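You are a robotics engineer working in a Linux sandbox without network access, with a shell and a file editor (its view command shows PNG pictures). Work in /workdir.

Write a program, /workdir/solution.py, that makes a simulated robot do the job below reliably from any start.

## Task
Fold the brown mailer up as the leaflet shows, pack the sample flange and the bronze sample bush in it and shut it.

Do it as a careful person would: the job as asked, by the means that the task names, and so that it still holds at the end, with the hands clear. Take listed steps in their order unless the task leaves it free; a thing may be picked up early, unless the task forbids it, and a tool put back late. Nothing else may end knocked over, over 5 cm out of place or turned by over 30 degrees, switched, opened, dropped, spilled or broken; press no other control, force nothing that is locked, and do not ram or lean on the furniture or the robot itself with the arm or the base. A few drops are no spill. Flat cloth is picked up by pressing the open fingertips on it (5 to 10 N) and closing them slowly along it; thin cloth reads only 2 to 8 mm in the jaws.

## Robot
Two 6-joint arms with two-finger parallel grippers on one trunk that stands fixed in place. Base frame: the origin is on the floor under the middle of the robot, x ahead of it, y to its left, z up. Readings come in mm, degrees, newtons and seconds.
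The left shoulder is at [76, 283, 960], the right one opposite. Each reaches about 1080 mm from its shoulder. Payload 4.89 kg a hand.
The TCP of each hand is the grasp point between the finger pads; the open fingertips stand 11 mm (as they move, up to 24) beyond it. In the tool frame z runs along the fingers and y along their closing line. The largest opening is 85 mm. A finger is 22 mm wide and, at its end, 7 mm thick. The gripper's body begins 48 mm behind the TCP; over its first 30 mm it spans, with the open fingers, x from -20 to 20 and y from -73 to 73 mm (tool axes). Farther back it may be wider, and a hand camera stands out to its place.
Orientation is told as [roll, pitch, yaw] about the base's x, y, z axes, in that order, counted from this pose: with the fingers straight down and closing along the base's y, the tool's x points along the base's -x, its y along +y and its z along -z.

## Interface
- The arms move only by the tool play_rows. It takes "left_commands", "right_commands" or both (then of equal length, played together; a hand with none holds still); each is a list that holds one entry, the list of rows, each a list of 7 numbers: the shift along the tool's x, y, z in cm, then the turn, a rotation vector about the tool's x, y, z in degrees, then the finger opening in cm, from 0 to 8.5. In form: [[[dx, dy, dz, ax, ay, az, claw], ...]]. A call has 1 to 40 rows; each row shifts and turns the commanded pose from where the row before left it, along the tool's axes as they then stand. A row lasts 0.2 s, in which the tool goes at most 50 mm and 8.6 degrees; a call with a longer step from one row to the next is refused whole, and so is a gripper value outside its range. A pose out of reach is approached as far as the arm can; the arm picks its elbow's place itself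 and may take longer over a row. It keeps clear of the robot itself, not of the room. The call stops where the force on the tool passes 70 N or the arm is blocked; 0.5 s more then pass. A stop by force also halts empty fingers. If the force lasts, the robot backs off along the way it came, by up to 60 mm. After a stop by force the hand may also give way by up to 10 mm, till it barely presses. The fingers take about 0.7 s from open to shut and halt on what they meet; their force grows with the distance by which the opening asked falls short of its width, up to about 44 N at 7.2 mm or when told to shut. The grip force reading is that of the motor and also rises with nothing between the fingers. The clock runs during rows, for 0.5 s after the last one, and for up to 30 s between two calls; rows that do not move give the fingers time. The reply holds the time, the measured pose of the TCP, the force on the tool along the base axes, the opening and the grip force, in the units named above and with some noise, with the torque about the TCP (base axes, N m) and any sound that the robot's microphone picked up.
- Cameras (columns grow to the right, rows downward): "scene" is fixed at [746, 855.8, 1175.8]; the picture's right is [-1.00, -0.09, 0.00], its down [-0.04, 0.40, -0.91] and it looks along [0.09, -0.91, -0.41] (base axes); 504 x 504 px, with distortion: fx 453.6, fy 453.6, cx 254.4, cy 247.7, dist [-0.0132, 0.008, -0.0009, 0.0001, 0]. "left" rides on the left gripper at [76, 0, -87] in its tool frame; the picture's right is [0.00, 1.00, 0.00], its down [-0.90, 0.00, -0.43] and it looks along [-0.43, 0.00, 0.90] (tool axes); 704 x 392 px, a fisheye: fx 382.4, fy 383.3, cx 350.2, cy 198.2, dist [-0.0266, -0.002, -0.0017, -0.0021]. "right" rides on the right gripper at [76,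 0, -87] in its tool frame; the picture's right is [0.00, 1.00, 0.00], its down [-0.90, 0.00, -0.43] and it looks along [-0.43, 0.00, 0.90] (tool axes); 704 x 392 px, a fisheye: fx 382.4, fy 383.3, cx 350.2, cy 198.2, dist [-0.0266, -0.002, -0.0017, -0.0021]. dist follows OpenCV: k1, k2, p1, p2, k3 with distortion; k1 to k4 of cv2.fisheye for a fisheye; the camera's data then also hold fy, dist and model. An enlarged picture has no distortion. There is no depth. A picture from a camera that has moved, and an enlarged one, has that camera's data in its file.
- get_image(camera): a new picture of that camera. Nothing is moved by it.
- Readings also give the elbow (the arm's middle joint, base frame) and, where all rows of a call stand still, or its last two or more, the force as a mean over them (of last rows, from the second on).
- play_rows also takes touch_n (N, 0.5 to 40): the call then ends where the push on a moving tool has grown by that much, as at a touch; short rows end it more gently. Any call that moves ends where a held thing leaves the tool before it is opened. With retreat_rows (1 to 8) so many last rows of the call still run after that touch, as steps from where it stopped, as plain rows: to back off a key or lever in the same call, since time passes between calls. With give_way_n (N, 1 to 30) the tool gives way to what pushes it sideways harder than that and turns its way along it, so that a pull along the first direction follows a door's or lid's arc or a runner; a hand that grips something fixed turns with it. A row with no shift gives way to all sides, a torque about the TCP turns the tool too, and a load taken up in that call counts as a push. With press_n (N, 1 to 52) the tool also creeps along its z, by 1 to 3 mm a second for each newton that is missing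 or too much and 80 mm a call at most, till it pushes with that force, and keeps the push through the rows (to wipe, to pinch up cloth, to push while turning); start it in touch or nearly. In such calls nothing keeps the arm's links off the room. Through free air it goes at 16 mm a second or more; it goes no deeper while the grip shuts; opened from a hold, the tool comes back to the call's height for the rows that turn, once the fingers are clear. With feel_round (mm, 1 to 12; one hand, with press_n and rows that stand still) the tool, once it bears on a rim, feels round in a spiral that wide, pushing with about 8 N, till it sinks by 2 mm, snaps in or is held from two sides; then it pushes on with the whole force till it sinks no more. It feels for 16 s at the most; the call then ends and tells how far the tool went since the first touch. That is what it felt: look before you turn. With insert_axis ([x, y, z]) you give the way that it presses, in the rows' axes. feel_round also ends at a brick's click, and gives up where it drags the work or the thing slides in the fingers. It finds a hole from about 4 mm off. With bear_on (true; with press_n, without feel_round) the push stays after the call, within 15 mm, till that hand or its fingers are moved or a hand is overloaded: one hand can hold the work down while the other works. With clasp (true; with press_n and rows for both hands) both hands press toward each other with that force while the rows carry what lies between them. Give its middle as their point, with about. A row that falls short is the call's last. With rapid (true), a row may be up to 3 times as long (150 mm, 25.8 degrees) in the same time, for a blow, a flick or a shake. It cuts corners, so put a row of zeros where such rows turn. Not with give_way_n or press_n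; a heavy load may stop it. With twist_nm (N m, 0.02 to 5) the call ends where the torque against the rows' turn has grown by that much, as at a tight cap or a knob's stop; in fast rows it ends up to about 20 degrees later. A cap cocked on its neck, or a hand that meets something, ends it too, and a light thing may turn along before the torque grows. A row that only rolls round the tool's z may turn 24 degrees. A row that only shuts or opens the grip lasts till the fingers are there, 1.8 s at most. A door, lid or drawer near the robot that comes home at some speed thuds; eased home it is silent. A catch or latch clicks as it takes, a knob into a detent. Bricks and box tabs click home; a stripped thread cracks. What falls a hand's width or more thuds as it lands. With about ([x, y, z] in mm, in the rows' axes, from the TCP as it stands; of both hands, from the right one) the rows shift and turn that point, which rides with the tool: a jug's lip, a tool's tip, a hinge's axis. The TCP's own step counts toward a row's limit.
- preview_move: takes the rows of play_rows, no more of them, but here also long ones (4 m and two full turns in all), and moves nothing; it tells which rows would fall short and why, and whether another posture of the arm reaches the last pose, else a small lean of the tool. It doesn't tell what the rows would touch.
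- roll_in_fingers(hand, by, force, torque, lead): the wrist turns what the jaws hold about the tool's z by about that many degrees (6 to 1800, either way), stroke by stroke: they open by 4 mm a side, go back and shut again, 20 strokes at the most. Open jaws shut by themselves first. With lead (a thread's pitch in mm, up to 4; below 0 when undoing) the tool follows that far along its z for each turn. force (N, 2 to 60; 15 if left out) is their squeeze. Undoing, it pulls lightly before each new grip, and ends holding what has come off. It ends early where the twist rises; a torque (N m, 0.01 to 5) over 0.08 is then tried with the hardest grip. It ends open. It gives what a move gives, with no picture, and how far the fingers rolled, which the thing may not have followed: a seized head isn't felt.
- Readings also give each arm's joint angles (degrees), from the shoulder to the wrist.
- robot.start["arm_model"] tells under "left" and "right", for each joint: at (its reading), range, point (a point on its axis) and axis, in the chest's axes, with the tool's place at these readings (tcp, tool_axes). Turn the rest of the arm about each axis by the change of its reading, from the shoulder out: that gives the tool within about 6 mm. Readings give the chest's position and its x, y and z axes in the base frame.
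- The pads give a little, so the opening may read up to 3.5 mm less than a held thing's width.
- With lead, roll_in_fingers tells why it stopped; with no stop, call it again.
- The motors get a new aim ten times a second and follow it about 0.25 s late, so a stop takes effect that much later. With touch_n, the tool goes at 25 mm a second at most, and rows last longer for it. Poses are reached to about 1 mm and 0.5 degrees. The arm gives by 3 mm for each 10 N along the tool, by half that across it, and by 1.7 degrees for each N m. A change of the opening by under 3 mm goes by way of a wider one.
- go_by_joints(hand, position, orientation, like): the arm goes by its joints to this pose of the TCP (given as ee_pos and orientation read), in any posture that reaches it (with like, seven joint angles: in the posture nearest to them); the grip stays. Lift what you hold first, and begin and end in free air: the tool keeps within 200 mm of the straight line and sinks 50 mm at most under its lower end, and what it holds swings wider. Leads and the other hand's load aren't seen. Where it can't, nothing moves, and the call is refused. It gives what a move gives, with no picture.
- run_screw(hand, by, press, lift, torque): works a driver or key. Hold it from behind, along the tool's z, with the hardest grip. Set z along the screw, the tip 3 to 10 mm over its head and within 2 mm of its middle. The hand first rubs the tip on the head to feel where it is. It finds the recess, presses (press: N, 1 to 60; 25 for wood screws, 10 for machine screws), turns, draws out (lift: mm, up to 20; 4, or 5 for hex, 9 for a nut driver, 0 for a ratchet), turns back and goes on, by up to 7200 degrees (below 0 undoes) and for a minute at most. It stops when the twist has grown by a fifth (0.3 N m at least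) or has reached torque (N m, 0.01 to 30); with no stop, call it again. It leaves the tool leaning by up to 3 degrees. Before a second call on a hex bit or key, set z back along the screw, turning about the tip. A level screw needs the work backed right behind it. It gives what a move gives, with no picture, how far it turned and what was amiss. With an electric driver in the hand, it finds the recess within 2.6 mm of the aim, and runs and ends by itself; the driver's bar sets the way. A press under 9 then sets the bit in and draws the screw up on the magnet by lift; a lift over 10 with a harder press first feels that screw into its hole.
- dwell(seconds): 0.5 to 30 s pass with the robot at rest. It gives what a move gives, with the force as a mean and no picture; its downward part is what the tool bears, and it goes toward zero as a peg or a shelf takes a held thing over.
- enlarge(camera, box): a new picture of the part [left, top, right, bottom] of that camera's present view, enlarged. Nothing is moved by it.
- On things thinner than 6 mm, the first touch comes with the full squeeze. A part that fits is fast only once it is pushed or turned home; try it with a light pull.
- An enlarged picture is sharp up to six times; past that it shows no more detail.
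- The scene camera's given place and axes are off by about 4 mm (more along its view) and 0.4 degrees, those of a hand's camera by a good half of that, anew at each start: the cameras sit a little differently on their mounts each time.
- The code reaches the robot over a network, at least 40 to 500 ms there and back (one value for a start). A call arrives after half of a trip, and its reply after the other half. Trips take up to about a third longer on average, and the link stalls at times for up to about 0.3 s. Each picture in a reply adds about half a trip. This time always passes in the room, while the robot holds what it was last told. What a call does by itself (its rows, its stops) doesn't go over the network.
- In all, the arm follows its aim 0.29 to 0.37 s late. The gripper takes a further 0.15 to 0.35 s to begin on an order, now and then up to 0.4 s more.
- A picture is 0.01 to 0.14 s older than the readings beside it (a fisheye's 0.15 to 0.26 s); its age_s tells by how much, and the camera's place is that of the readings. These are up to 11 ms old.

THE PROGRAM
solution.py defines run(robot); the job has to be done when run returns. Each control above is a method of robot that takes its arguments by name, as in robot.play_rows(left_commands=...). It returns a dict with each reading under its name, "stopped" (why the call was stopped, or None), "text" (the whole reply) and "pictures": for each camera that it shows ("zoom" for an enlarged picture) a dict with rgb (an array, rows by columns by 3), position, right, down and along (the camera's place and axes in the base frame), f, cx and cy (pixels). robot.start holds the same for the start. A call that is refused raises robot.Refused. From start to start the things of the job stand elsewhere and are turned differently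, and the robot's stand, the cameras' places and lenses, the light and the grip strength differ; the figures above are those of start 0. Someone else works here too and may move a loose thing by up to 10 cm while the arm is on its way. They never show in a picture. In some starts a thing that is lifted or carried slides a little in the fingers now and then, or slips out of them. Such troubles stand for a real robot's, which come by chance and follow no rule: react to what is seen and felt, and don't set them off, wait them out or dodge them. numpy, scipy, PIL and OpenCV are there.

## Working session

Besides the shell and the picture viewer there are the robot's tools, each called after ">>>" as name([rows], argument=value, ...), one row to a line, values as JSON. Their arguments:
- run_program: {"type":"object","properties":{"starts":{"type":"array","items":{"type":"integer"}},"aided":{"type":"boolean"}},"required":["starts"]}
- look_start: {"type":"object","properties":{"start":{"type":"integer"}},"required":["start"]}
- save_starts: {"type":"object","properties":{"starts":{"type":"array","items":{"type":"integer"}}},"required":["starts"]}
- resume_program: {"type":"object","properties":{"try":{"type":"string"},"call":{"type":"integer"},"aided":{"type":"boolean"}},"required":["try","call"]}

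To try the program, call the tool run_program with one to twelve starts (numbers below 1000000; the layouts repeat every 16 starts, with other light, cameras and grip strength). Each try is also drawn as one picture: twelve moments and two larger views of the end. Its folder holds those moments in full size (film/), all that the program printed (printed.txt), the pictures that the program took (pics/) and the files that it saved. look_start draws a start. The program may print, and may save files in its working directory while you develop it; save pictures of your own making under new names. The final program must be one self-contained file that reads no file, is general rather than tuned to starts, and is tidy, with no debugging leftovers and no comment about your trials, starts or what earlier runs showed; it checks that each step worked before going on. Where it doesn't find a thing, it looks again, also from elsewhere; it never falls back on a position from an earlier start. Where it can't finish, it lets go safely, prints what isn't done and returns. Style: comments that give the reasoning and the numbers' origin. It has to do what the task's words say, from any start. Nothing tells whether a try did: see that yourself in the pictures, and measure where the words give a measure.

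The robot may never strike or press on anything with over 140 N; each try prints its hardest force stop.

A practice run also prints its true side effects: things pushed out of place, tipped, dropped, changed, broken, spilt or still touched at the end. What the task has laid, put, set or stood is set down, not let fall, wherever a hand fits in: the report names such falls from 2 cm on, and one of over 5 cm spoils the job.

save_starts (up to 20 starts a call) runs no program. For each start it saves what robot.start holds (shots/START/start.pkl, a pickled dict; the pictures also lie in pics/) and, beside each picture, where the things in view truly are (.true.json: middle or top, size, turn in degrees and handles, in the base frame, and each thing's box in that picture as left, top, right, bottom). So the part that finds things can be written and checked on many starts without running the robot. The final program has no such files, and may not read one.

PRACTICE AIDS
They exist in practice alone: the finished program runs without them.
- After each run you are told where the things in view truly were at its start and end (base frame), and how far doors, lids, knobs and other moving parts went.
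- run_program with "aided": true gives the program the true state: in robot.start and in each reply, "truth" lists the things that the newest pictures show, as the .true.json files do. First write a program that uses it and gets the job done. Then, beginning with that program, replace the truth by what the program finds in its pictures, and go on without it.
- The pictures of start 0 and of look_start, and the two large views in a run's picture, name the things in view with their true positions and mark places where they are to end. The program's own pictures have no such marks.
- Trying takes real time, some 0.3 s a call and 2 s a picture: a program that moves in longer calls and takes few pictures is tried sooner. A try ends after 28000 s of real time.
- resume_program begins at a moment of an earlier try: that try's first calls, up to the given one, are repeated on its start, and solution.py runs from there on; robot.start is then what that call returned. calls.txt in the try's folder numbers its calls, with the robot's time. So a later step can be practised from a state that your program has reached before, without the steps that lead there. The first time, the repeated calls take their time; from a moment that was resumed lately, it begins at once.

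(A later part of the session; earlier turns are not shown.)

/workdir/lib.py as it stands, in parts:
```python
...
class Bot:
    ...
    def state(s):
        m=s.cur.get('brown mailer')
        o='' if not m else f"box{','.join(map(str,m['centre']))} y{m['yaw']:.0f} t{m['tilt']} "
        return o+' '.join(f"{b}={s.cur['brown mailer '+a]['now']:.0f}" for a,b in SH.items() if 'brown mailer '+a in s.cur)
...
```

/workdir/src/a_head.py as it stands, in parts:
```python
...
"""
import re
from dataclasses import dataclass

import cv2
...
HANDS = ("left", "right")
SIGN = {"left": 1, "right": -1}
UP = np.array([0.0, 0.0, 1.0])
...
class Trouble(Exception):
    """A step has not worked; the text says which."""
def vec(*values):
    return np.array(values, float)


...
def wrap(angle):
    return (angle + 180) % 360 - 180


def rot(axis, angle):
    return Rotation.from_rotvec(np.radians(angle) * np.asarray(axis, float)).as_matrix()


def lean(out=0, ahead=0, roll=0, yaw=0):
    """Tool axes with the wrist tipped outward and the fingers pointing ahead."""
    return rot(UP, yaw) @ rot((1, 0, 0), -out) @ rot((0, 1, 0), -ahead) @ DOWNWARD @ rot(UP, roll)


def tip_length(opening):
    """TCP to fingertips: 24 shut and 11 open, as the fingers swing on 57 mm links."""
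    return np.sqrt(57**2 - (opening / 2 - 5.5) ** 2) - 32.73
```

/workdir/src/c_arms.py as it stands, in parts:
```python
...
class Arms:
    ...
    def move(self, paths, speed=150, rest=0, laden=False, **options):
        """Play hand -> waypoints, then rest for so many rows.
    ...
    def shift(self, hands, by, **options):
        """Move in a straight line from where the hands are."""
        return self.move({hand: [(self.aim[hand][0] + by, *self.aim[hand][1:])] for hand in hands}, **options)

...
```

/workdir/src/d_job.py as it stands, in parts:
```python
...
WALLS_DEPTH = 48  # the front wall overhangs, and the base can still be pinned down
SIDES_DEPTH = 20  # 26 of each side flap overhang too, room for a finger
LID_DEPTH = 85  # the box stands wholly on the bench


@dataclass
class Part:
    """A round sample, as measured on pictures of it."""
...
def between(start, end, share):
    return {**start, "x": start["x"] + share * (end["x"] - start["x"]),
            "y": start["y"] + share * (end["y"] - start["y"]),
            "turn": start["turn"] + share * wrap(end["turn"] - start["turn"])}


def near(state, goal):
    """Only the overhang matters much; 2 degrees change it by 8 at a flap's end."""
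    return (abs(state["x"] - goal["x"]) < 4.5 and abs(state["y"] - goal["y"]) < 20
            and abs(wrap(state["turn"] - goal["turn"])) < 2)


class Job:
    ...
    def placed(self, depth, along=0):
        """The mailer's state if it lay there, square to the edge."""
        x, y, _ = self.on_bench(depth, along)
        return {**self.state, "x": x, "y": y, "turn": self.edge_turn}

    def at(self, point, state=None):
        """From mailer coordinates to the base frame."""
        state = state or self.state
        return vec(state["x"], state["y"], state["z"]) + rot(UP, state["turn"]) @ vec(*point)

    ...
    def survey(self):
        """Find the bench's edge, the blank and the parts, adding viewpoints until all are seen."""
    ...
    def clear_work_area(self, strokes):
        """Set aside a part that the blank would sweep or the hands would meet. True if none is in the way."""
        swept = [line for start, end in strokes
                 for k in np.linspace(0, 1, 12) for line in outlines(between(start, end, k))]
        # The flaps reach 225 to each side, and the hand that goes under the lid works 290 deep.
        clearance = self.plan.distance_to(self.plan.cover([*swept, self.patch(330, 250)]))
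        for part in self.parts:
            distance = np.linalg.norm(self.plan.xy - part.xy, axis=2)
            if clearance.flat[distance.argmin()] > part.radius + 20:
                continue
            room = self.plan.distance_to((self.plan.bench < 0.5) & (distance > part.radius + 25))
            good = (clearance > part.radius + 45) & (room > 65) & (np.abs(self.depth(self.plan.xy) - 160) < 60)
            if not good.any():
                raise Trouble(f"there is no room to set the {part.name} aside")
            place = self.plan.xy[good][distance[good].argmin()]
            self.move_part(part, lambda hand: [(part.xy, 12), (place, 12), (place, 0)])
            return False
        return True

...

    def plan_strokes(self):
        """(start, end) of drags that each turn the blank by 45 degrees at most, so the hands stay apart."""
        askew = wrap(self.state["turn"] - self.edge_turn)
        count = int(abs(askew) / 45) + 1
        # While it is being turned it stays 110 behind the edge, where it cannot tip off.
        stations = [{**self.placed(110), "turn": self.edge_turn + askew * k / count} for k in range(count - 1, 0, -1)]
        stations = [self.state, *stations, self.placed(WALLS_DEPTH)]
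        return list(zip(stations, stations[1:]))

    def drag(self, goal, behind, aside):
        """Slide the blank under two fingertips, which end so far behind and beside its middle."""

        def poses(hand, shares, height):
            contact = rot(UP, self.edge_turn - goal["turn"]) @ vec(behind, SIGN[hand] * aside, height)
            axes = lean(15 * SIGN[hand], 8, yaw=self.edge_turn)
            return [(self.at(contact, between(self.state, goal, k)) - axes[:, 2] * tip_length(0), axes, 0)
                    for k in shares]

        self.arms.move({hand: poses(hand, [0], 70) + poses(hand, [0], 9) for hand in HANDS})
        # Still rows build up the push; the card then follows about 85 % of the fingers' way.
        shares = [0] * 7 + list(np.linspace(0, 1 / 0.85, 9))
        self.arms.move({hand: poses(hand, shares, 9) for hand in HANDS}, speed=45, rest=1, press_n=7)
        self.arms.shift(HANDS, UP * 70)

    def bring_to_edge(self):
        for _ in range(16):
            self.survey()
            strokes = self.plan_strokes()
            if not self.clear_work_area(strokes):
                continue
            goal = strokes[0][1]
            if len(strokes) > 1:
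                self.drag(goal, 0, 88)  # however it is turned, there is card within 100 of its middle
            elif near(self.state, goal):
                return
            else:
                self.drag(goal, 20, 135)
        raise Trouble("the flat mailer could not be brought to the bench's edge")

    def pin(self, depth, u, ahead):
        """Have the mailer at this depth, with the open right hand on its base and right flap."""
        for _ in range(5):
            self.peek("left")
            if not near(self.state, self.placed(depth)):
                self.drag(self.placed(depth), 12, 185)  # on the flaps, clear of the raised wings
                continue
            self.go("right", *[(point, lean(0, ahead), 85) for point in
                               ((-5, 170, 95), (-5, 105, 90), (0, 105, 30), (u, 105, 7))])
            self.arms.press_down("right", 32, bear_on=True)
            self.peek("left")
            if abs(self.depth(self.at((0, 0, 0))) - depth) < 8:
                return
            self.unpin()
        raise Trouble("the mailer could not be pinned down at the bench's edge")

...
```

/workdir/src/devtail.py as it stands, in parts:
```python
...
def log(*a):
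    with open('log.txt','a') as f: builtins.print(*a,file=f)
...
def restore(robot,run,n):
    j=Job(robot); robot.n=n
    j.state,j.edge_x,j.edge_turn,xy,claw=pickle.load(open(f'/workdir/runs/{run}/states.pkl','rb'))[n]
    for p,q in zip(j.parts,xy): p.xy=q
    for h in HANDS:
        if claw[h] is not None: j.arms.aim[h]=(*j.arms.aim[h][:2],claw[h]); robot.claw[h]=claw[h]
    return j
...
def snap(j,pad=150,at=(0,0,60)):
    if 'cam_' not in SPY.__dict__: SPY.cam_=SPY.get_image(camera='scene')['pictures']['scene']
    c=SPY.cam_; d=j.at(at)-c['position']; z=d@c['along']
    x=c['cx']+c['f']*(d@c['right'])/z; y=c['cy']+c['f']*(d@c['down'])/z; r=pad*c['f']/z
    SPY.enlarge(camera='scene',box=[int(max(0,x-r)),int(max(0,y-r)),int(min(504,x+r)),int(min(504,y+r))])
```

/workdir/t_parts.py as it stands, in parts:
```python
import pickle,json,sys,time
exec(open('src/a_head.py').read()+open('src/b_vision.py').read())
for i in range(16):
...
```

View /workdir/runs/034_start5/film.png

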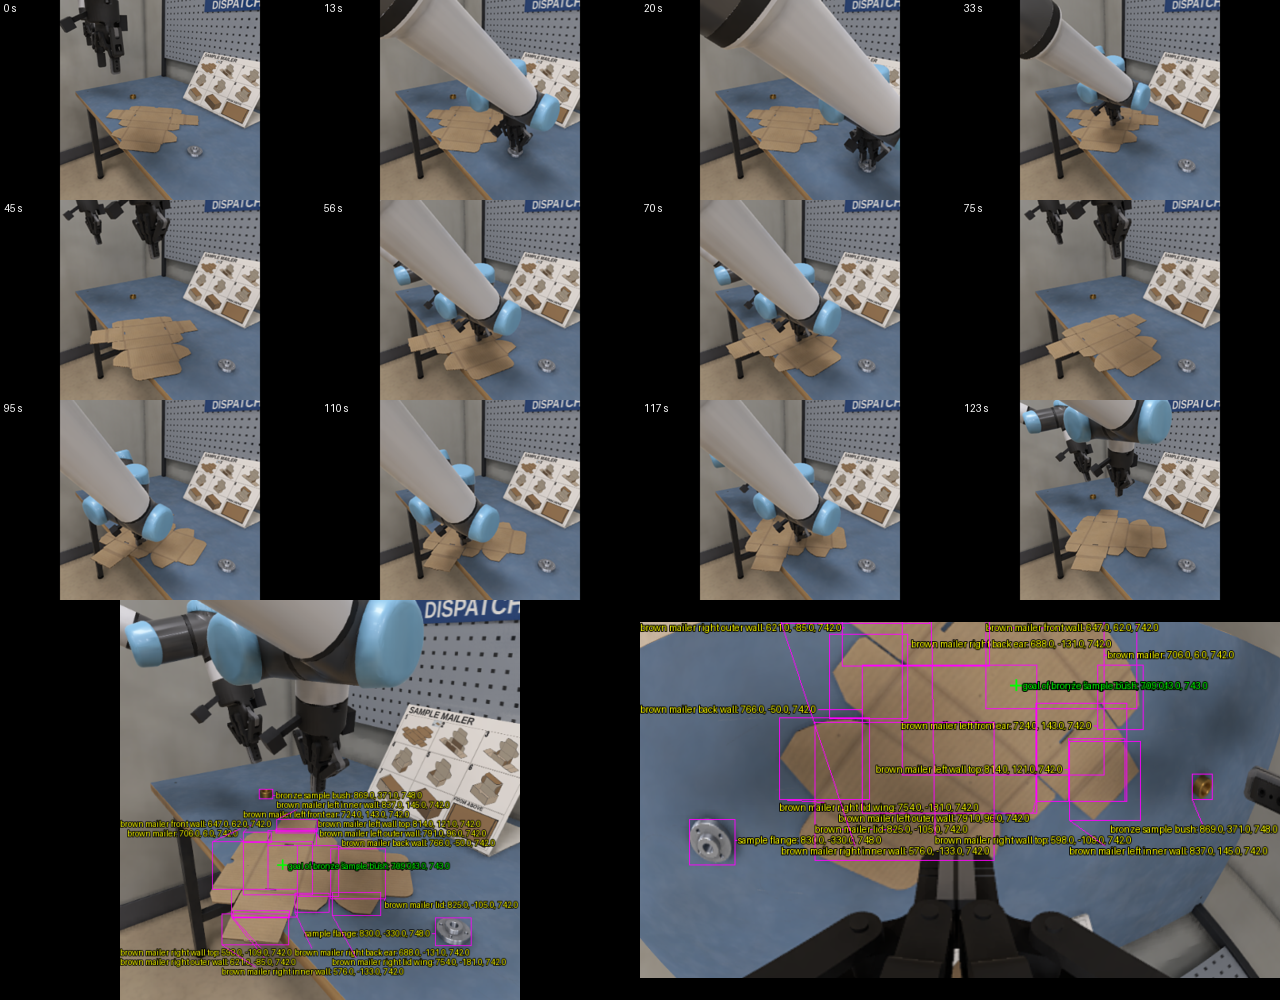

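```bash
cd /workdir && cat runs/034_start5/printed.txt; grep -h "drag:" runs/031_start31/log.txt runs/029_start5/log.txt runs/034_start{28,8,25,29}/log.txt | cut -c1-140
```

```text
Stopped: a move was cut short (stopped in row 17 (left hand): the force on the tool passed its limit at 70 N (the readings are from after the stop); the commanded pose is now the measured one). Not done: raising the front and back wall, locking the sides, packing the parts, shutting the lid.
19 drag:771 t39 L e1,-1,-4 F1.4,1.3,4.1 R e4,5,-5 F1.7,5.1,12.9 x=731 y=5 turn=-120 
20 drag:772 t41 R e-2,-1,-6  
25 drag:771 t54 L e3,-2,-5 F5.8,0.6,9.7 R e1,2,-4 F-1.7,0.1,4.5 x=725 turn=-110 
26 drag:772 t55 L e-2,-2,-5  
31 drag:771 t67 L e4,-2,-5 F5.9,0.0,11.5 R e0,2,-4 F-1.9,0.4,4.3 x=720 turn=-99 
32 drag:772 t68 L e-3,-1,-6  
37 drag:771 t80 L e4,-3,-5 F4.4,0.2,9.3 R e0,2,-4 F-1.8,0.2,3.3 x=714 turn=-89 
38 drag:772 t82 L e-2,-1,-7  
43 drag:771 t95 L e4,-2,-5 F3.0,0.6,9.4 R e1,2,-4 F-1.5,1.0,2.3 x=709 y=7 turn=-72 
44 drag:772 t96 L e-2,0,-5  
49 drag:771 t110 L e3,-2,-5 F3.2,-0.8,6.6 R e1,2,-4 F-1.5,0.1,2.9 turn=-55 
50 drag:772 t111 L e-2,-1,-4  
55 drag:771 t123 L e4,-2,-5 F4.0,1.1,9.6 R e0,2,-4 F-2.7,-1.4,4.4 x=712 y=4 turn=-43 
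56 drag:772 t124 L e-4,-2,-5  
61 drag:771 t139 L e5,-3,-5 F4.7,-0.1,11.2 R e1,1,-4 F-2.2,-0.6,4.1 x=670 y=11 turn=-6 
62 drag:772 t140 L e-2,0,-6  
67 drag:771 t152 L e3,-2,-5 F2.6,1.1,6.7 R e1,3,-5 F-1.3,2.5,9.8 x=663 y=2 turn=0 
68 drag:772 t153 L e-2,0,-5 R e0,0,-4  
118 drag:771 t269 L e3,-2,-5 F3.7,0.0,10.2 R e3,2,-5 F2.9,-1.3,7.9 x=637 
119 drag:772 t271 L e-1,0,-5 R e-1,0,-6  
19 drag:756 t41 L e3,-1,-4 F3.0,2.6,6.1 R e2,4,-5 F0.0,3.6,12.9 x=732 y=11 turn=-114 
20 drag:757 t42 R e-2,-2,-6  
24 drag:753 t51 R F1.0,1.3,-0.2  
25 drag:756 t56 L e4,-2,-5 F5.5,-0.3,8.0 R e1,1,-5 F-4.0,-0.4,6.9 x=724 y=7 turn=-100 
26 drag:757 t58 L e-1,1,-7  
30 drag:753 t66 R e4,-1,-0  
31 drag:756 t70 L e4,-2,-5 F4.9,0.8,11.2 R e0,1,-4 F-2.4,0.4,4.4 x=715 turn=-87 
32 drag:757 t72 L e-2,-2,-7  
37 drag:756 t86 L e3,-2,-4 F5.1,2.1,8.1 R e1,2,-4 F-1.8,0.5,2.5 x=707 turn=-68 
38 drag:757 t88 L e-2,1,-6  
43 drag:756 t102 L e3,-2,-4 F3.1,1.6,6.4 R e0,2,-4 F-2.0,-0.2,2.8 x=705 turn=-54 
44 drag:757 t103 L e0,-1,-4  
49 drag:756 t116 L e3,-2,-5 F3.1,2.5,9.0 R e0,1,-4 F-2.4,0.3,2.2 x=707 y=5 turn=-44 
50 drag:757 t117 L e-1,0,-4  
55 drag:756 t133 L e5,-2,-5 F4.4,1.0,10.4 R e0,1,-4 F-1.1,-1.2,4.4 x=668 y=11 turn=-6 
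56 drag:757 t134 L e-2,1,-6  
61 drag:756 t147 L e2,-1,-5 F2.7,0.3,6.4 R e0,3,-5 F-4.6,0.3,9.8 x=662 y=4 turn=-1 
62 drag:757 t148 L e-1,-1,-4  
112 drag:756 t271 L e4,-2,-5 F4.3,1.1,9.5 R e3,2,-5 F3.7,-0.5,10.9 x=636 y=1 
113 drag:757 t273 L e-2,1,-5 R e-2,2,-5 F0.1,-0.6,1.4  
33 drag:785 t70 L e1,-2,-4 F1.5,1.6,5.1 R e4,4,-5 F2.8,1.7,11.3 x=666 y=-10 turn=2 
34 drag:785 t71 L e0,-1,-4 R e-2,-1,-5 F1.3,1.5,6.1 x=663 y=-13 
85 drag:785 t198 L e3,-3,-5 F5.0,-1.7,13.3 R e3,1,-5 F3.3,-1.5,9.1 x=636 y=-1 turn=0 
86 drag:786 t200 L e-1,-1,-6  
4 drag:782 t7 L e4,-2,1 R e1,4,-1  
5 drag:785 t14 L e1,-2,-4 F-0.2,1.2,4.8 R e5,3,-5 F4.1,2.8,14.0 x=661 y=-6 turn=1 
6 drag:786 t16 R e-2,0,-10  
56 drag:785 t130 L e2,-2,-5 F2.8,-0.5,10.1 R e4,3,-5 F2.9,-1.8,7.7 x=634 y=-1 
57 drag:786 t132 L e0,1,-6 R e-1,1,-5  
19 drag:785 t36 L e2,-2,-5 F2.1,0.1,7.3 R e3,5,-5 F1.5,5.2,11.4 x=715 y=5 turn=-3 
20 drag:786 t37 L e-2,-1,-4 R e-1,-1,-6  
25 drag:785 t48 L e3,-2,-5 F3.5,1.2,7.5 R e0,2,-5 F-2.4,-1.5,6.1 x=711 y=3 turn=-1 
26 drag:786 t50 L e-1,-1,-5 R e1,0,-4  
76 drag:785 t166 L e3,-2,-5 F3.1,0.9,9.6 R e4,2,-5 F3.2,-0.1,9.3 x=685 y=1 
77 drag:786 t168 L e-1,-1,-4 R e-2,1,-5  
33 drag:785 t54 L e6,-4,-5 F4.6,-2.7,13.5 R e1,1,-4 F2.6,-3.2,6.6 x=663 y=2 turn=-1 
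34 drag:786 t55 L e-3,0,-7 R e-1,1,-4 x=661 
84 drag:785 t166 L e3,-2,-5 F4.4,1.0,9.9 R e3,2,-5 F3.6,-0.3,10.2 x=635 y=0 
85 drag:786 t167 L e-1,0,-4 R e-1,0,-5  
```

```bash
cd /workdir && cat > x.py <<'EOF'
def dev(robot):
    j=restore(robot,'034_start5',48)
    goal=j.plan_strokes()[0][1]
    log(j.state['x'],j.state['y'],j.state['turn'],j.state['z'],goal['x'],goal['y'],goal['turn'],j.edge_x,j.edge_turn)
    self=j; behind,aside=0,88
    def poses(hand, shares, height):
        contact = rot(UP, self.edge_turn - goal["turn"]) @ vec(behind, SIGN[hand] * aside, height)
        axes = lean(15 * SIGN[hand], 8, yaw=self.edge_turn)
        return [(self.at(contact, between(self.state, goal, k)) - axes[:, 2] * tip_length(0), axes, 0) for k in shares]
    shares = [0] * 7 + list(np.linspace(0, 1 / 0.85, 9))
    log(robot.start['text'])
    try: self.arms.move({hand: poses(hand, shares, 9) for hand in HANDS}, speed=45, rest=1, press_n=7)
    except Trouble as e: log(e)
    log(self.arms.reply['text'][:1500])
    snap(j,250)
EOF
./B x.py
```

```text
1314 solution.py
```

>>> resume_program(try="034_start5", call=48, aided=true)

```text
start 5: the program ran to its end; ended at 115 s after 3 calls; force stops 0; side effects: pk box is still touched; pk box front is still touched; pk box back is still touched; picture: runs/035_start5/film.png
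truly, at the start (base frame, mm): brown mailer middle [826.0, 95.0, 741.0], turned 135.0 degrees; sample flange middle [800.0, -218.0, 748.0], turned -106.0 degrees; brown mailer inside top [823.0, 92.0, 743.0], turned 135.0 degrees; bronze sample bush middle [869.0, 371.0, 748.0], turned -82.0 degrees; brown mailer right inner wall middle [692.0, 231.0, 741.0], turned to -0.0 degrees (shut 90.0, open 0.0); brown mailer tuck flap middle [655.0, -73.0, 741.0], turned to -0.0 degrees (shut 90.0, open 0.0); brown mailer right wall top middle [715.0, 208.0, 741.0], turned to -0.0 degrees (shut 90.0, open 0.0); brown mailer right outer wall middle [739.0, 183.0, 741.0], turned to -0.0 degrees (shut 90.0, open 0.0); brown mailer right front ear middle [804.0, 232.0, 741.0], turned to -0.0 degrees (shut 90.0, open 0.0); brown mailer lid middle [710.0, -19.0, 741.0], turned to -0.0 degrees (shut 90.0, open 0.0); brown mailer right lid wing middle [637.0, 55.0, 741.0], turned to 0.0 degrees (shut 90.0, open 0.0); brown mailer right back ear middle [689.0, 119.0, 741.0], turned to 0.0 degrees (shut 90.0, open 0.0); brown mailer left lid wing middle [783.0, -93.0, 741.0], turned to 0.0 degrees (shut 90.0, open 0.0); brown mailer back wall middle [767.0, 37.0, 741.0], turned to -0.0 degrees (shut 90.0, open 0.0); brown mailer front wall middle [884.0, 152.0, 741.0], turned to 0.0 degrees (shut 90.0, open 0.0)
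truly, at the end (base frame, mm): brown mailer middle [707.0, 5.0, 741.0], turned -132.0 degrees; sample flange middle [830.0, -330.0, 748.0], turned -112.0 degrees; brown mailer inside top [710.0, 3.0, 743.0], turned -132.0 degrees; bronze sample bush middle [869.0, 371.0, 748.0], turned -82.0 degrees; brown mailer left front ear middle [724.0, 143.0, 742.0], turned to 1.0 degrees (shut 90.0, open 0.0); brown mailer right back ear middle [691.0, -132.0, 742.0], turned to 1.2 degrees (shut 90.0, open 0.0); brown mailer back wall middle [768.0, -50.0, 741.0], turned to -0.0 degrees (shut 90.0, open 0.0); brown mailer left outer wall middle [791.0, 97.0, 742.0], turned to 0.3 degrees (shut 90.0, open 0.0); brown mailer front wall middle [647.0, 60.0, 742.0], turned to 0.1 degrees (shut 90.0, open 0.0); brown mailer right lid wing middle [757.0, -181.0, 742.0], turned to 0.5 degrees (shut 90.0, open 0.0); brown mailer lid middle [827.0, -104.0, 742.0], turned to 0.0 degrees (shut 90.0, open 0.0); brown mailer left wall top middle [814.0, 122.0, 742.0], turned to -0.1 degrees (shut 90.0, open 0.0); brown mailer right outer wall middle [624.0, -86.0, 742.0], turned to 0.0 degrees (shut 90.0, open 0.0); brown mailer left inner wall middle [836.0, 146.0, 742.0], turned to -0.0 degrees (shut 90.0, open 0.0); brown mailer right wall top middle [601.0, -111.0, 742.0], turned to -0.0 degrees (shut 90.0, open 0.0); brown mailer left back ear middle [843.0, 34.0, 742.0], turned to 1.3 degrees (shut 90.0, open 0.0)
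truly, parts that move: brown mailer right inner wall turns from 90 (shut) to 0 (open) degrees: -0 at the start, -0 to -0 on the way, 0 at the end; brown mailer tuck flap turns from 90 (shut) to 0 (open) degrees: -0 at the start, -0 to -0 on the way, 0 at the end; brown mailer right wall top turns from 90 (shut) to 0 (open) degrees: -0 at the start, -0 to -0 on the way, -0 at the end; brown mailer right outer wall turns from 90 (shut) to 0 (open) degrees: -0 at the start, -0 to 0.2 on the way, 0 at the end; brown mailer right front ear turns from 90 (shut) to 0 (open) degrees: -0 at the start, -0 to 1.1 on the way, 1 at the end; brown mailer lid turns from 90 (shut) to 0 (open) degrees: -0 at the start, -0 to 0.3 on the way, 0 at the end; brown mailer right lid wing turns from 90 (shut) to 0 (open) degrees: 0 at the start, 0 to 0.5 on the way, 0.5 at the end; brown mailer right back ear turns from 90 (shut) to 0 (open) degrees: 0 at the start, 0 to 1.2 on the way, 1.2 at the end
```

```bash
cd /workdir && cut -c1-200 runs/035_start5/log.txt | grep -v truth
```

```text
707.8662610286472 2.760489399205951 -51.20301199046886 740.0 723.4596718708659 -0.11244058264838742 -25.63078950411464 613.4597293385383 -0.058567017760435935
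t: 110.3
left_ee_pos: [744.7, 87.7, 773.2]
left_orientation: [-14.9, -7.7, 2.1]
left_contact_force: [0.7, -0.6, 0.2]
left_moment: [-0.02, 0.01, -0.02]
left_opening: 0.0
left_grasp_force: 26.0
left_joint angles: [11.7, 46.4, 0.0, 86.6, 144.0, 77.3, 13.9]
left_elbow: [361.6, 348.8, 1252.0]
right_ee_pos: [667.4, -83.2, 770.8]
right_orientation: [15.2, -7.9, -2.3]
right_contact_force: [-0.5, -0.2, 0.0]
right_moment: [0.03, -0.01, 0.01]
right_opening: 0.0
right_grasp_force: 29.0
right_joint angles: [13.4, 40.2, 0.0, 100.4, 152.3, 77.5, 16.0]
right_elbow: [324.0, -348.0, 1282.6]
left joints allow a turn about the tool's z of: [190.0, -160.0]
right joints allow a turn about the tool's z of: [160.0, -190.0]
chest position: [0.2, -0.0, 959.8]
chest axes: [[1.0, 0.0, -0.0001], [0.0, 1.0, 0.0], [0.0001, 0.0, 1.0]]
49 dev:1311 t115 L e3,-2,-5 F1.7,3.6,8.0 R e0,1,-4 F-0.6,-0.1,1.7 x=707 y=5 turn=-42 flange=830,-330,748,0 bush=869,371,748,0 
t: 114.6
left_ee_pos: [718.8, 91.1, 767.2]
left_orientation: [-14.9, -8.0, 2.1]
left_contact_force: [1.7, 3.6, 8.0]
left_moment: [0.04, 0.02, -0.02]
left_opening: 0.0
left_grasp_force: 26.1
left_joint angles: [11.9, 44.5, 0.0, 91.9, 147.8, 77.5, 14.2]
left_elbow: [349.7, 352.3, 1265.3]
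right_ee_pos: [729.7, -93.4, 767.6]
right_orientation: [15.2, -7.6, -2.2]
right_contact_force: [-0.6, -0.1, 1.7]
right_moment: [-0.01, 0.03, 0.02]
right_opening: 0.0
right_grasp_force: 29.2
right_joint angles: [11.4, 45.3, 0.0, 90.0, 146.3, 77.0, 13.8]
right_elbow: [357.4, -354.2, 1258.6]
left joints allow a turn about the tool's z of: [190.0, -160.0]
right joints allow a turn about the tool's z of: [160.0, -180.0]
chest position: [-0.1, -0.0, 959.8]
chest axes: [[1.0, 0.0, 0.0002], [0.0, 1.0, 0.0], [-0.0002, 0.0, 1.0]]
```

```bash
cd /workdir && python3 - <<'EOF'
import re
s=open('src/d_job.py').read()
a=s.index('    def plan_strokes(self):'); b=s.index('    def pin(self')
new='''    def plan_strokes(self):
        """(start, end, contacts) of drags that each turn the blank by 50 degrees at most.

        It follows a turn only under fingers that are far apart. So they go on the side flaps,
        or on the lid and the front wall, whichever pair lies more nearly left and right."""
        strokes, start = [], self.state
        while abs(askew := wrap(start["turn"] - self.edge_turn)) > 50:
            if abs(askew) > 145:
                left, contacts = 135, FLAPS[::-1]
            else:
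                left, contacts = max(abs(askew) - 50, 40), LID_AND_FRONT[::int(np.sign(askew))]
            # While it is being turned it stays 125 behind the edge, and all these contacts 25 or more.
            strokes.append((start, {**self.placed(125), "turn": self.edge_turn + np.sign(askew) * left}, contacts))
            start = strokes[-1][1]
        return [*strokes, (start, self.placed(WALLS_DEPTH), FLAPS)]

    def drag(self, goal, contacts):
        """Slide the blank under two fingertips, which are set on these (u, v), the left one first."""

        def paths(stations):
            axes = {hand: lean(15 * SIGN[hand], 8, yaw=self.edge_turn) for hand in HANDS}
            return {hand: [(self.at((*contact, height), between(self.state, goal, share))
                            - axes[hand][:, 2] * tip_length(0), axes[hand], 0) for share, height in stations]
                    for hand, contact in zip(HANDS, contacts)}

        self.arms.move(paths([(0, 70), (0, 9)]))
        # Still rows build up the push; the card then follows about 85 % of the fingers' way.
        shares = [0] * 7 + list(np.linspace(0, 1 / 0.85, 9))
        with suppress(Trouble):  # a stroke that is cut short does no harm: a look follows each one
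            self.arms.move(paths([(share, 9) for share in shares]), speed=45, rest=1, press_n=7)
        self.arms.shift(HANDS, UP * 70)

    def bring_to_edge(self):
        for _ in range(16):
            self.survey()
            strokes = self.plan_strokes()
            if not self.clear_work_area(strokes):
                continue
            if near(self.state, self.placed(WALLS_DEPTH)):
                return
            self.drag(*strokes[0][1:])
        raise Trouble("the flat mailer could not be brought to the bench's edge")

'''
s=s[:a]+new+s[b:]
s=s.replace("self.drag(self.placed(depth), 12, 185)  # on the flaps, clear of the raised wings","self.drag(self.placed(depth), ((12, 185), (12, -185)))  # far out, clear of the raised wings")
s=s.replace("swept = [line for start, end in strokes","swept = [line for start, end, _ in strokes")
s=s.replace('''LID_DEPTH = 85  # the box stands wholly on the bench
''','''LID_DEPTH = 85  # the box stands wholly on the bench

# Pairs of places to drag the flat blank by, 20 or more from any crease.
FLAPS, LID_AND_FRONT = ((20, 135), (20, -135)), ((185, 0), (-88, 0))
''')
open('src/d_job.py','w').write(s)
h=open('src/a_head.py').read()
h=h.replace("import re\n","import re\nfrom contextlib import suppress\n")
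open('src/a_head.py','w').write(h)
EOF
python3 --version
cat > x.py <<'EOF'
def dev(robot):
    j=Job(robot); j.bring_to_edge()
EOF
./B x.py
```

```text
Python 3.13.15
1309 solution.py
```

>>> run_program(starts=[5,31], aided=true)

```text
start 5: the program ran to its end; ended at 160 s after 65 calls; force stops 0; side effects: none; picture: runs/036_start5/film.png
truly, at the start (base frame, mm): brown mailer middle [826.0, 95.0, 741.0], turned 135.0 degrees; sample flange middle [800.0, -218.0, 748.0], turned -106.0 degrees; brown mailer inside top [823.0, 92.0, 743.0], turned 135.0 degrees; bronze sample bush middle [869.0, 371.0, 748.0], turned -82.0 degrees; brown mailer right inner wall middle [692.0, 231.0, 741.0], turned to -0.0 degrees (shut 90.0, open 0.0); brown mailer tuck flap middle [655.0, -73.0, 741.0], turned to -0.0 degrees (shut 90.0, open 0.0); brown mailer right wall top middle [715.0, 208.0, 741.0], turned to -0.0 degrees (shut 90.0, open 0.0); brown mailer right outer wall middle [739.0, 183.0, 741.0], turned to -0.0 degrees (shut 90.0, open 0.0); brown mailer right front ear middle [804.0, 232.0, 741.0], turned to -0.0 degrees (shut 90.0, open 0.0); brown mailer lid middle [710.0, -19.0, 741.0], turned to -0.0 degrees (shut 90.0, open 0.0); brown mailer right lid wing middle [637.0, 55.0, 741.0], turned to 0.0 degrees (shut 90.0, open 0.0); brown mailer right back ear middle [689.0, 119.0, 741.0], turned to 0.0 degrees (shut 90.0, open 0.0); brown mailer left lid wing middle [783.0, -93.0, 741.0], turned to 0.0 degrees (shut 90.0, open 0.0); brown mailer back wall middle [767.0, 37.0, 741.0], turned to -0.0 degrees (shut 90.0, open 0.0); brown mailer front wall middle [884.0, 152.0, 741.0], turned to 0.0 degrees (shut 90.0, open 0.0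)
truly, at the end (base frame, mm): brown mailer middle [663.0, 4.0, 742.0], turned -91.0 degrees; sample flange middle [820.0, -337.0, 748.0], turned -113.0 degrees; brown mailer inside top [667.0, 4.0, 743.0], turned -91.0 degrees; bronze sample bush middle [869.0, 371.0, 748.0], turned -82.0 degrees; brown mailer right inner wall middle [660.0, -186.0, 742.0], turned to -0.0 degrees (shut 90.0, open 0.0); brown mailer left inner wall middle [666.0, 195.0, 742.0], turned to 0.0 degrees (shut 90.0, open 0.0); brown mailer right wall top middle [661.0, -154.0, 742.0], turned to 0.5 degrees (shut 90.0, open 0.0); brown mailer left wall top middle [666.0, 162.0, 742.0], turned to 1.0 degrees (shut 90.0, open 0.0); brown mailer left outer wall middle [665.0, 128.0, 742.0], turned to 0.0 degrees (shut 90.0, open 0.0); brown mailer right outer wall middle [661.0, -120.0, 742.0], turned to -0.0 degrees (shut 90.0, open 0.0); brown mailer left front ear middle [584.0, 118.0, 742.0], turned to 0.1 degrees (shut 90.0, open 0.0); brown mailer right front ear middle [581.0, -107.0, 742.0], turned to 0.1 degrees (shut 90.0, open 0.0); brown mailer right back ear middle [742.0, -109.0, 742.0], turned to 0.2 degrees (shut 90.0, open 0.0); brown mailer left back ear middle [745.0, 116.0, 742.0], turned to 0.4 degrees (shut 90.0, open 0.0); brown mailer front wall middle [581.0, 6.0, 742.0], turned to 0.1 degrees (shut 90.0, open 0.0); brown mailer right lid wing middle [824.0, -103.0, 742.0], turned to 0.3 degrees (shut 90.0, open 0.0)
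truly, parts that move: brown mailer right inner wall turns from 90 (shut) to 0 (open) degrees: -0 at the start, -0 to -0 on the way, -0 at the end; brown mailer tuck flap turns from 90 (shut) to 0 (open) degrees: -0 at the start, -0 to 0.4 on the way, 0.4 at the end; brown mailer right wall top turns from 90 (shut) to 0 (open) degrees: -0 at the start, -0 to 0.5 on the way, 0.5 at the end; brown mailer right outer wall turns from 90 (shut) to 0 (open) degrees: -0 at the start, -0 to -0 on the way, -0 at the end; brown mailer right front ear turns from 90 (shut) to 0 (open) degrees: -0 at the start, -0 to 0.1 on the way, 0.1 at the end; brown mailer lid turns from 90 (shut) to 0 (open) degrees: -0 at the start, -0 to -0 on the way, 0 at the end; brown mailer right lid wing turns from 90 (shut) to 0 (open) degrees: 0 at the start, 0 to 0.3 on the way, 0.3 at the end; brown mailer right back ear turns from 90 (shut) to 0 (open) degrees: 0 at the start, 0 to 0.2 on the way, 0.2 at the end

start 31: the program ran to its end; ended at 168 s after 71 calls; force stops 0; side effects: none; picture: runs/036_start31/film.png
truly, at the start (base frame, mm): brown mailer middle [827.0, 110.0, 741.0], turned 125.0 degrees; sample flange middle [941.0, -266.0, 748.0], turned 159.0 degrees; brown mailer inside top [824.0, 108.0, 743.0], turned 125.0 degrees; bronze sample bush middle [886.0, 361.0, 748.0], turned -151.0 degrees; brown mailer right inner wall middle [717.0, 266.0, 741.0], turned to -0.0 degrees (shut 90.0, open 0.0); brown mailer right wall top middle [736.0, 239.0, 741.0], turned to -0.0 degrees (shut 90.0, open 0.0); brown mailer right outer wall middle [755.0, 212.0, 741.0], turned to -0.0 degrees (shut 90.0, open 0.0); brown mailer right front ear middle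 [828.0, 249.0, 741.0], turned to -0.0 degrees (shut 90.0, open 0.0); brown mailer right back ear middle [696.0, 156.0, 741.0], turned to 0.0 degrees (shut 90.0, open 0.0); brown mailer tuck flap middle [632.0, -28.0, 741.0], turned to -0.0 degrees (shut 90.0, open 0.0); brown mailer left lid wing middle [755.0, -69.0, 741.0], turned to 0.0 degrees (shut 90.0, open 0.0); brown mailer right lid wing middle [634.0, 102.0, 741.0], turned to 0.0 degrees (shut 90.0, open 0.0); brown mailer lid middle [694.0, 17.0, 741.0], turned to -0.0 degrees (shut 90.0, open 0.0); brown mailer front wall middle [894.0, 158.0, 741.0], turned to 0.0 degrees (shut 90.0, open 0.0); brown mailer back wall middle [760.0, 63.0, 741.0], turned to -0.0 degrees (shut 90.0, open 0.0); brown mailer left back ear middle [826.0, -28.0, 741.0], turned to 0.0 degrees (shut 90.0, open 0.0)
truly, at the end (base frame, mm): brown mailer middle [663.0, 2.0, 742.0], turned -90.0 degrees; sample flange middle [829.0, -336.0, 748.0], turned 158.0 degrees; brown mailer inside top [667.0, 2.0, 743.0], turned -90.0 degrees; bronze sample bush middle [886.0, 361.0, 748.0], turned -151.0 degrees; brown mailer left inner wall middle [663.0, 193.0, 742.0], turned to -0.0 degrees (shut 90.0, open 0.0); brown mailer right inner wall middle [662.0, -188.0, 742.0], turned to 0.0 degrees (shut 90.0, open 0.0); brown mailer left wall top middle [663.0, 160.0, 742.0], turned to 1.0 degrees (shut 90.0, open 0.0); brown mailer right wall top middle [662.0, -155.0, 742.0], turned to 0.4 degrees (shut 90.0, open 0.0); brown mailer left outer wall middle [663.0, 126.0, 741.0], turned to -0.0 degrees (shut 90.0, open 0.0); brown mailer right outer wall middle [662.0, -122.0, 741.0], turned to -0.0 degrees (shut 90.0, open 0.0);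 brown mailer left front ear middle [583.0, 115.0, 742.0], turned to 0.1 degrees (shut 90.0, open 0.0); brown mailer right front ear middle [581.0, -110.0, 742.0], turned to 0.1 degrees (shut 90.0, open 0.0); brown mailer left back ear middle [744.0, 115.0, 742.0], turned to 0.2 degrees (shut 90.0, open 0.0); brown mailer right back ear middle [743.0, -110.0, 742.0], turned to 0.2 degrees (shut 90.0, open 0.0); brown mailer front wall middle [581.0, 3.0, 742.0], turned to 0.1 degrees (shut 90.0, open 0.0); brown mailer left lid wing middle [826.0, 106.0, 742.0], turned to 0.1 degrees (shut 90.0, open 0.0)
truly, parts that move: brown mailer right inner wall turns from 90 (shut) to 0 (open) degrees: -0 at the start, -0 to -0 on the way, 0 at the end; brown mailer right wall top turns from 90 (shut) to 0 (open) degrees: -0 at the start, -0 to 0.4 on the way, 0.4 at the end; brown mailer right outer wall turns from 90 (shut) to 0 (open) degrees: -0 at the start, -0 to 0.1 on the way, -0 at the end; brown mailer right front ear turns from 90 (shut) to 0 (open) degrees: -0 at the start, -0 to 0.1 on the way, 0.1 at the end; brown mailer right back ear turns from 90 (shut) to 0 (open) degrees: 0 at the start, 0 to 0.3 on the way, 0.2 at the end; brown mailer tuck flap turns from 90 (shut) to 0 (open) degrees: -0 at the start, -0 to 0.1 on the way, 0.1 at the end; brown mailer left lid wing turns from 90 (shut) to 0 (open) degrees: 0 at the start, 0 to 1.4 on the way, 0.1 at the end; brown mailer right lid wing turns from 90 (shut) to 0 (open) degrees: 0 at the start, 0 to 0.4 on the way, 0.4 at the end
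```

```bash
cd /workdir && grep -h "drag:" runs/036_start*/log.txt | grep " F" | cut -c1-150
```

```text
19 drag:797 t40 L e1,-2,-5 F1.3,0.6,3.8 R e1,4,-5 F-1.4,3.4,8.6 x=748 y=15 turn=-104 
25 drag:797 t57 L e2,-1,-4 F1.0,2.0,3.8 R e0,0,-4 F-0.5,-1.1,2.1 x=719 y=-7 turn=-80 
31 drag:797 t73 L e1,0,-5 F0.5,1.4,6.1 R e0,1,-4 F1.3,-1.2,2.1 x=715 y=-19 turn=-65 
37 drag:797 t88 L e2,-1,-5 F-0.3,2.4,8.4 R e0,1,-4 x=718 y=-16 turn=-59 
43 drag:797 t104 L e2,-1,-5 F0.3,1.2,6.7 R e0,1,-4 F-0.9,-2.0,3.4 x=723 y=-12 turn=-55 
49 drag:797 t119 L e2,-1,-5 F0.2,2.3,8.3 R e0,1,-4 F-1.0,-1.1,2.3 x=726 y=-9 turn=-51 
55 drag:797 t133 L e2,-1,-5 F0.8,1.7,9.2 R e1,2,-5 F0.1,-1.1,3.0 x=729 y=-6 turn=-49 
56 drag:798 t134 L F0.4,-1.0,-1.2  
61 drag:797 t150 L e4,-1,-5 F4.9,-0.9,12.1 R e1,2,-4 F-1.4,0.3,4.6 x=671 y=15 turn=-7 
67 drag:797 t163 L e2,-1,-5 F3.0,1.5,7.9 R e1,3,-5 F-0.3,3.0,7.8 x=663 y=3 turn=0 
19 drag:797 t41 L e2,-2,-4 F3.6,0.5,6.6 R e1,3,-5 F-2.7,3.3,8.3 x=754 y=16 turn=-96 
24 drag:793 t51 R F1.0,1.3,-0.2  
25 drag:797 t58 L e1,-1,-4 F2.2,1.6,5.4 R e0,1,-4 F-1.2,0.3,2.7 x=720 y=-9 turn=-72 
31 drag:797 t76 L e3,-1,-5 F1.3,2.1,6.8 R e0,1,-4 F0.4,-1.1,2.7 x=722 y=-15 turn=-59 
37 drag:797 t92 L e3,-1,-5 F1.0,2.8,7.5 R e1,1,-4 F-0.1,-0.9,1.6 x=725 y=-12 turn=-54 
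43 drag:797 t108 L e2,-2,-5 F-0.7,1.9,8.6 R e1,2,-4 F-0.5,-0.8,1.8 x=728 y=-9 turn=-51 
49 drag:797 t123 L e2,-2,-5 F-0.5,1.6,6.0 R e1,1,-4 F0.7,-0.1,2.3 x=732 y=-6 turn=-48 
55 drag:797 t141 L e3,-3,-5 F3.2,-0.2,10.4 R e1,1,-5 F-2.3,-2.2,6.6 x=673 y=15 turn=-7 
61 drag:797 t155 L e3,-2,-5 F3.7,3.3,6.4 R e1,3,-5 F-1.5,2.1,8.9 x=663 y=5 turn=-1 
```

```bash
cd /workdir && cat > x.py <<'EOF'
def dev(robot):
    self=j=restore(robot,'036_start5',29)
    def drag(goal,contacts,press,speed,roll,out=15,ahead=8):
        def paths(stations):
            o={}
            for hand,contact in zip(HANDS,contacts):
                o[hand]=[]
                for share,height in stations:
                    st=between(self.state,goal,share)
                    axes=lean(out*SIGN[hand],ahead,-roll*(share-.5)*wrap(goal['turn']-self.state['turn']),yaw=self.edge_turn)
                    o[hand].append((self.at((*contact,height),st)-axes[:,2]*tip_length(0),axes,0))
            return o
        self.arms.move(paths([(0, 70), (0, 9)]))
        shares = [0] * 7 + list(np.linspace(0, 1, 9))
        self.arms.move(paths([(share, 9) for share in shares]), speed=speed, rest=1, press_n=press)
        self.arms.shift(HANDS, UP * 70)
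    k=1
    for press,speed,roll in ((7,45,0),(14,45,0),(7,20,0),(7,45,1),(14,45,1)):
      for k in (1,-1):
        t0=self.state['turn']
        drag({**self.state,'turn':t0+k*30},LID_AND_FRONT[::-1],press,speed,roll)
        self.state.update({q:SPY.T[q] for q in ('x','y','turn')})
        log('RES',press,speed,roll,k,round(self.state['turn']-t0,1))
EOF
./B x.py
```

```text
1330 solution.py
```

>>> resume_program(try="036_start5", call=29, aided=true)

```text
start 5: the program ran to its end; ended at 167 s after 32 calls; force stops 0; side effects: none; picture: runs/037_start5/film.png
truly, at the start (base frame, mm): brown mailer middle [826.0, 95.0, 741.0], turned 135.0 degrees; sample flange middle [800.0, -218.0, 748.0], turned -106.0 degrees; brown mailer inside top [823.0, 92.0, 743.0], turned 135.0 degrees; bronze sample bush middle [869.0, 371.0, 748.0], turned -82.0 degrees; brown mailer right inner wall middle [692.0, 231.0, 741.0], turned to -0.0 degrees (shut 90.0, open 0.0); brown mailer tuck flap middle [655.0, -73.0, 741.0], turned to -0.0 degrees (shut 90.0, open 0.0); brown mailer right wall top middle [715.0, 208.0, 741.0], turned to -0.0 degrees (shut 90.0, open 0.0); brown mailer right outer wall middle [739.0, 183.0, 741.0], turned to -0.0 degrees (shut 90.0, open 0.0); brown mailer right front ear middle [804.0, 232.0, 741.0], turned to -0.0 degrees (shut 90.0, open 0.0); brown mailer lid middle [710.0, -19.0, 741.0], turned to -0.0 degrees (shut 90.0, open 0.0); brown mailer right lid wing middle [637.0, 55.0, 741.0], turned to 0.0 degrees (shut 90.0, open 0.0); brown mailer right back ear middle [689.0, 119.0, 741.0], turned to 0.0 degrees (shut 90.0, open 0.0); brown mailer left lid wing middle [783.0, -93.0, 741.0], turned to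 0.0 degrees (shut 90.0, open 0.0); brown mailer back wall middle [767.0, 37.0, 741.0], turned to -0.0 degrees (shut 90.0, open 0.0); brown mailer front wall middle [884.0, 152.0, 741.0], turned to 0.0 degrees (shut 90.0, open 0.0)
truly, at the end (base frame, mm): brown mailer middle [679.0, -35.0, 742.0], turned -179.0 degrees; sample flange middle [820.0, -337.0, 748.0], turned -113.0 degrees; brown mailer inside top [680.0, -39.0, 743.0], turned -179.0 degrees; bronze sample bush middle [869.0, 371.0, 748.0], turned -82.0 degrees; brown mailer lid middle [683.0, -197.0, 742.0], turned to 0.0 degrees (shut 90.0, open 0.0); brown mailer front wall middle [678.0, 47.0, 742.0], turned to 0.0 degrees (shut 90.0, open 0.0); brown mailer tuck flap middle [684.0, -274.0, 742.0], turned to 0.5 degrees (shut 90.0, open 0.0); brown mailer right lid wing middle [578.0, -199.0, 742.0], turned to 1.3 degrees (shut 90.0, open 0.0); brown mailer left front ear middle [790.0, 48.0, 742.0], turned to 0.3 degrees (shut 90.0, open 0.0); brown mailer back wall middle [681.0, -117.0, 742.0], turned to -0.0 degrees (shut 90.0, open 0.0); brown mailer left lid wing middle [787.0, -195.0, 742.0], turned to 0.4 degrees (shut 90.0, open 0.0); brown mailer right front ear middle [565.0, 44.0, 742.0], turned to 0.1 degrees (shut 90.0, open 0.0); brown mailer right back ear middle [569.0, -118.0, 742.0], turned to 0.7 degrees (shut 90.0, open 0.0); brown mailer left outer wall middle [803.0, -32.0, 742.0], turned to -0.0 degrees (shut 90.0, open 0.0); brown mailer right outer wall middle [555.0, -37.0, 741.0], turned to -0.1 degrees (shut 90.0, open 0.0); brown mailer left back ear middle [793.0, -113.0, 742.0], turned to 0.5 degrees (shut 90.0, open 0.0)
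truly, parts that move: brown mailer right inner wall turns from 90 (shut) to 0 (open) degrees: -0 at the start, -0 to -0 on the way, 0 at the end; brown mailer tuck flap turns from 90 (shut) to 0 (open) degrees: -0 at the start, -0 to 0.5 on the way, 0.5 at the end; brown mailer right wall top turns from 90 (shut) to 0 (open) degrees: -0 at the start, -0 to -0 on the way, -0 at the end; brown mailer right outer wall turns from 90 (shut) to 0 (open) degrees: -0 at the start, -0.3 to -0 on the way, -0.1 at the end; brown mailer right front ear turns from 90 (shut) to 0 (open) degrees: -0 at the start, -0 to 0.1 on the way, 0.1 at the end; brown mailer lid turns from 90 (shut) to 0 (open) degrees: -0 at the start, -0 to 0.1 on the way, 0 at the end; brown mailer right lid wing turns from 90 (shut) to 0 (open) degrees: 0 at the start, 0 to 1.3 on the way, 1.3 at the end; brown mailer right back ear turns from 90 (shut) to 0 (open) degrees: 0 at the start, 0 to 0.7 on the way, 0.7 at the end
```

```bash
cd /workdir && grep -hE " F|RES|Err|Trace" runs/037_start*/log.txt | cut -c1-150
```

```text
31 drag:1322 t74 L e2,-1,-4 F2.1,2.3,6.8 R e1,1,-4 F-0.1,0.1,2.4 x=714 y=-16 turn=-59 
RES 7 45 0 1 13.2
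34 drag:1322 t83 L e0,-2,-4 F-1.9,-0.1,4.0 R e4,2,-5 F4.9,-0.6,10.6 x=706 y=-21 turn=-77 
RES 7 45 0 -1 -18.0
37 drag:1322 t92 L e4,-2,-5 F1.8,4.1,12.7 R e0,1,-5 F-2.9,-4.4,8.8 x=708 turn=-61 
RES 14 45 0 1 16.0
40 drag:1322 t102 L e1,-3,-5 F-5.8,0.4,10.4 R e6,2,-5 F8.6,-1.6,19.7 x=699 y=-27 turn=-80 
RES 14 45 0 -1 -20.0
43 drag:1322 t114 L e3,-1,-5 F1.1,2.6,6.6 R e0,1,-5 F-1.5,-2.2,4.9 y=-25 turn=-63 
44 drag:1322 t115 L e-1,-1,-4 F-0.7,0.2,2.0  
RES 7 20 0 1 18.0
47 drag:1322 t127 L e0,-1,-5 F-2.7,-0.5,7.1 R e4,2,-5 F4.3,-1.5,10.7 x=690 y=-30 turn=-83 
48 drag:1322 t128 R e-2,1,-4 F1.4,0.9,2.1 x=688 
RES 7 20 0 -1 -21.0
51 drag:1322 t138 L e2,-1,-5 F2.9,0.5,5.6 R e1,1,-4 F0.0,-0.1,1.7 x=686 y=-36 turn=-67 
RES 7 45 1 1 17.0
54 drag:1322 t147 L e0,0,-4 F-2.9,1.4,4.4 R e3,2,-5 F3.3,-1.2,10.0 x=680 y=-34 turn=-87 
RES 7 45 1 -1 -20.0
57 drag:1322 t156 L e4,-2,-6 F5.0,4.9,13.3 R e1,1,-4 F-3.3,-2.1,9.4 x=686 y=-36 turn=-67 
RES 14 45 1 1 20.0
60 drag:1322 t166 L e1,-3,-4 F-4.8,0.7,11.9 R e6,3,-6 F7.1,-2.2,16.5 x=680 turn=-88 
RES 14 45 1 -1 -22.0
```

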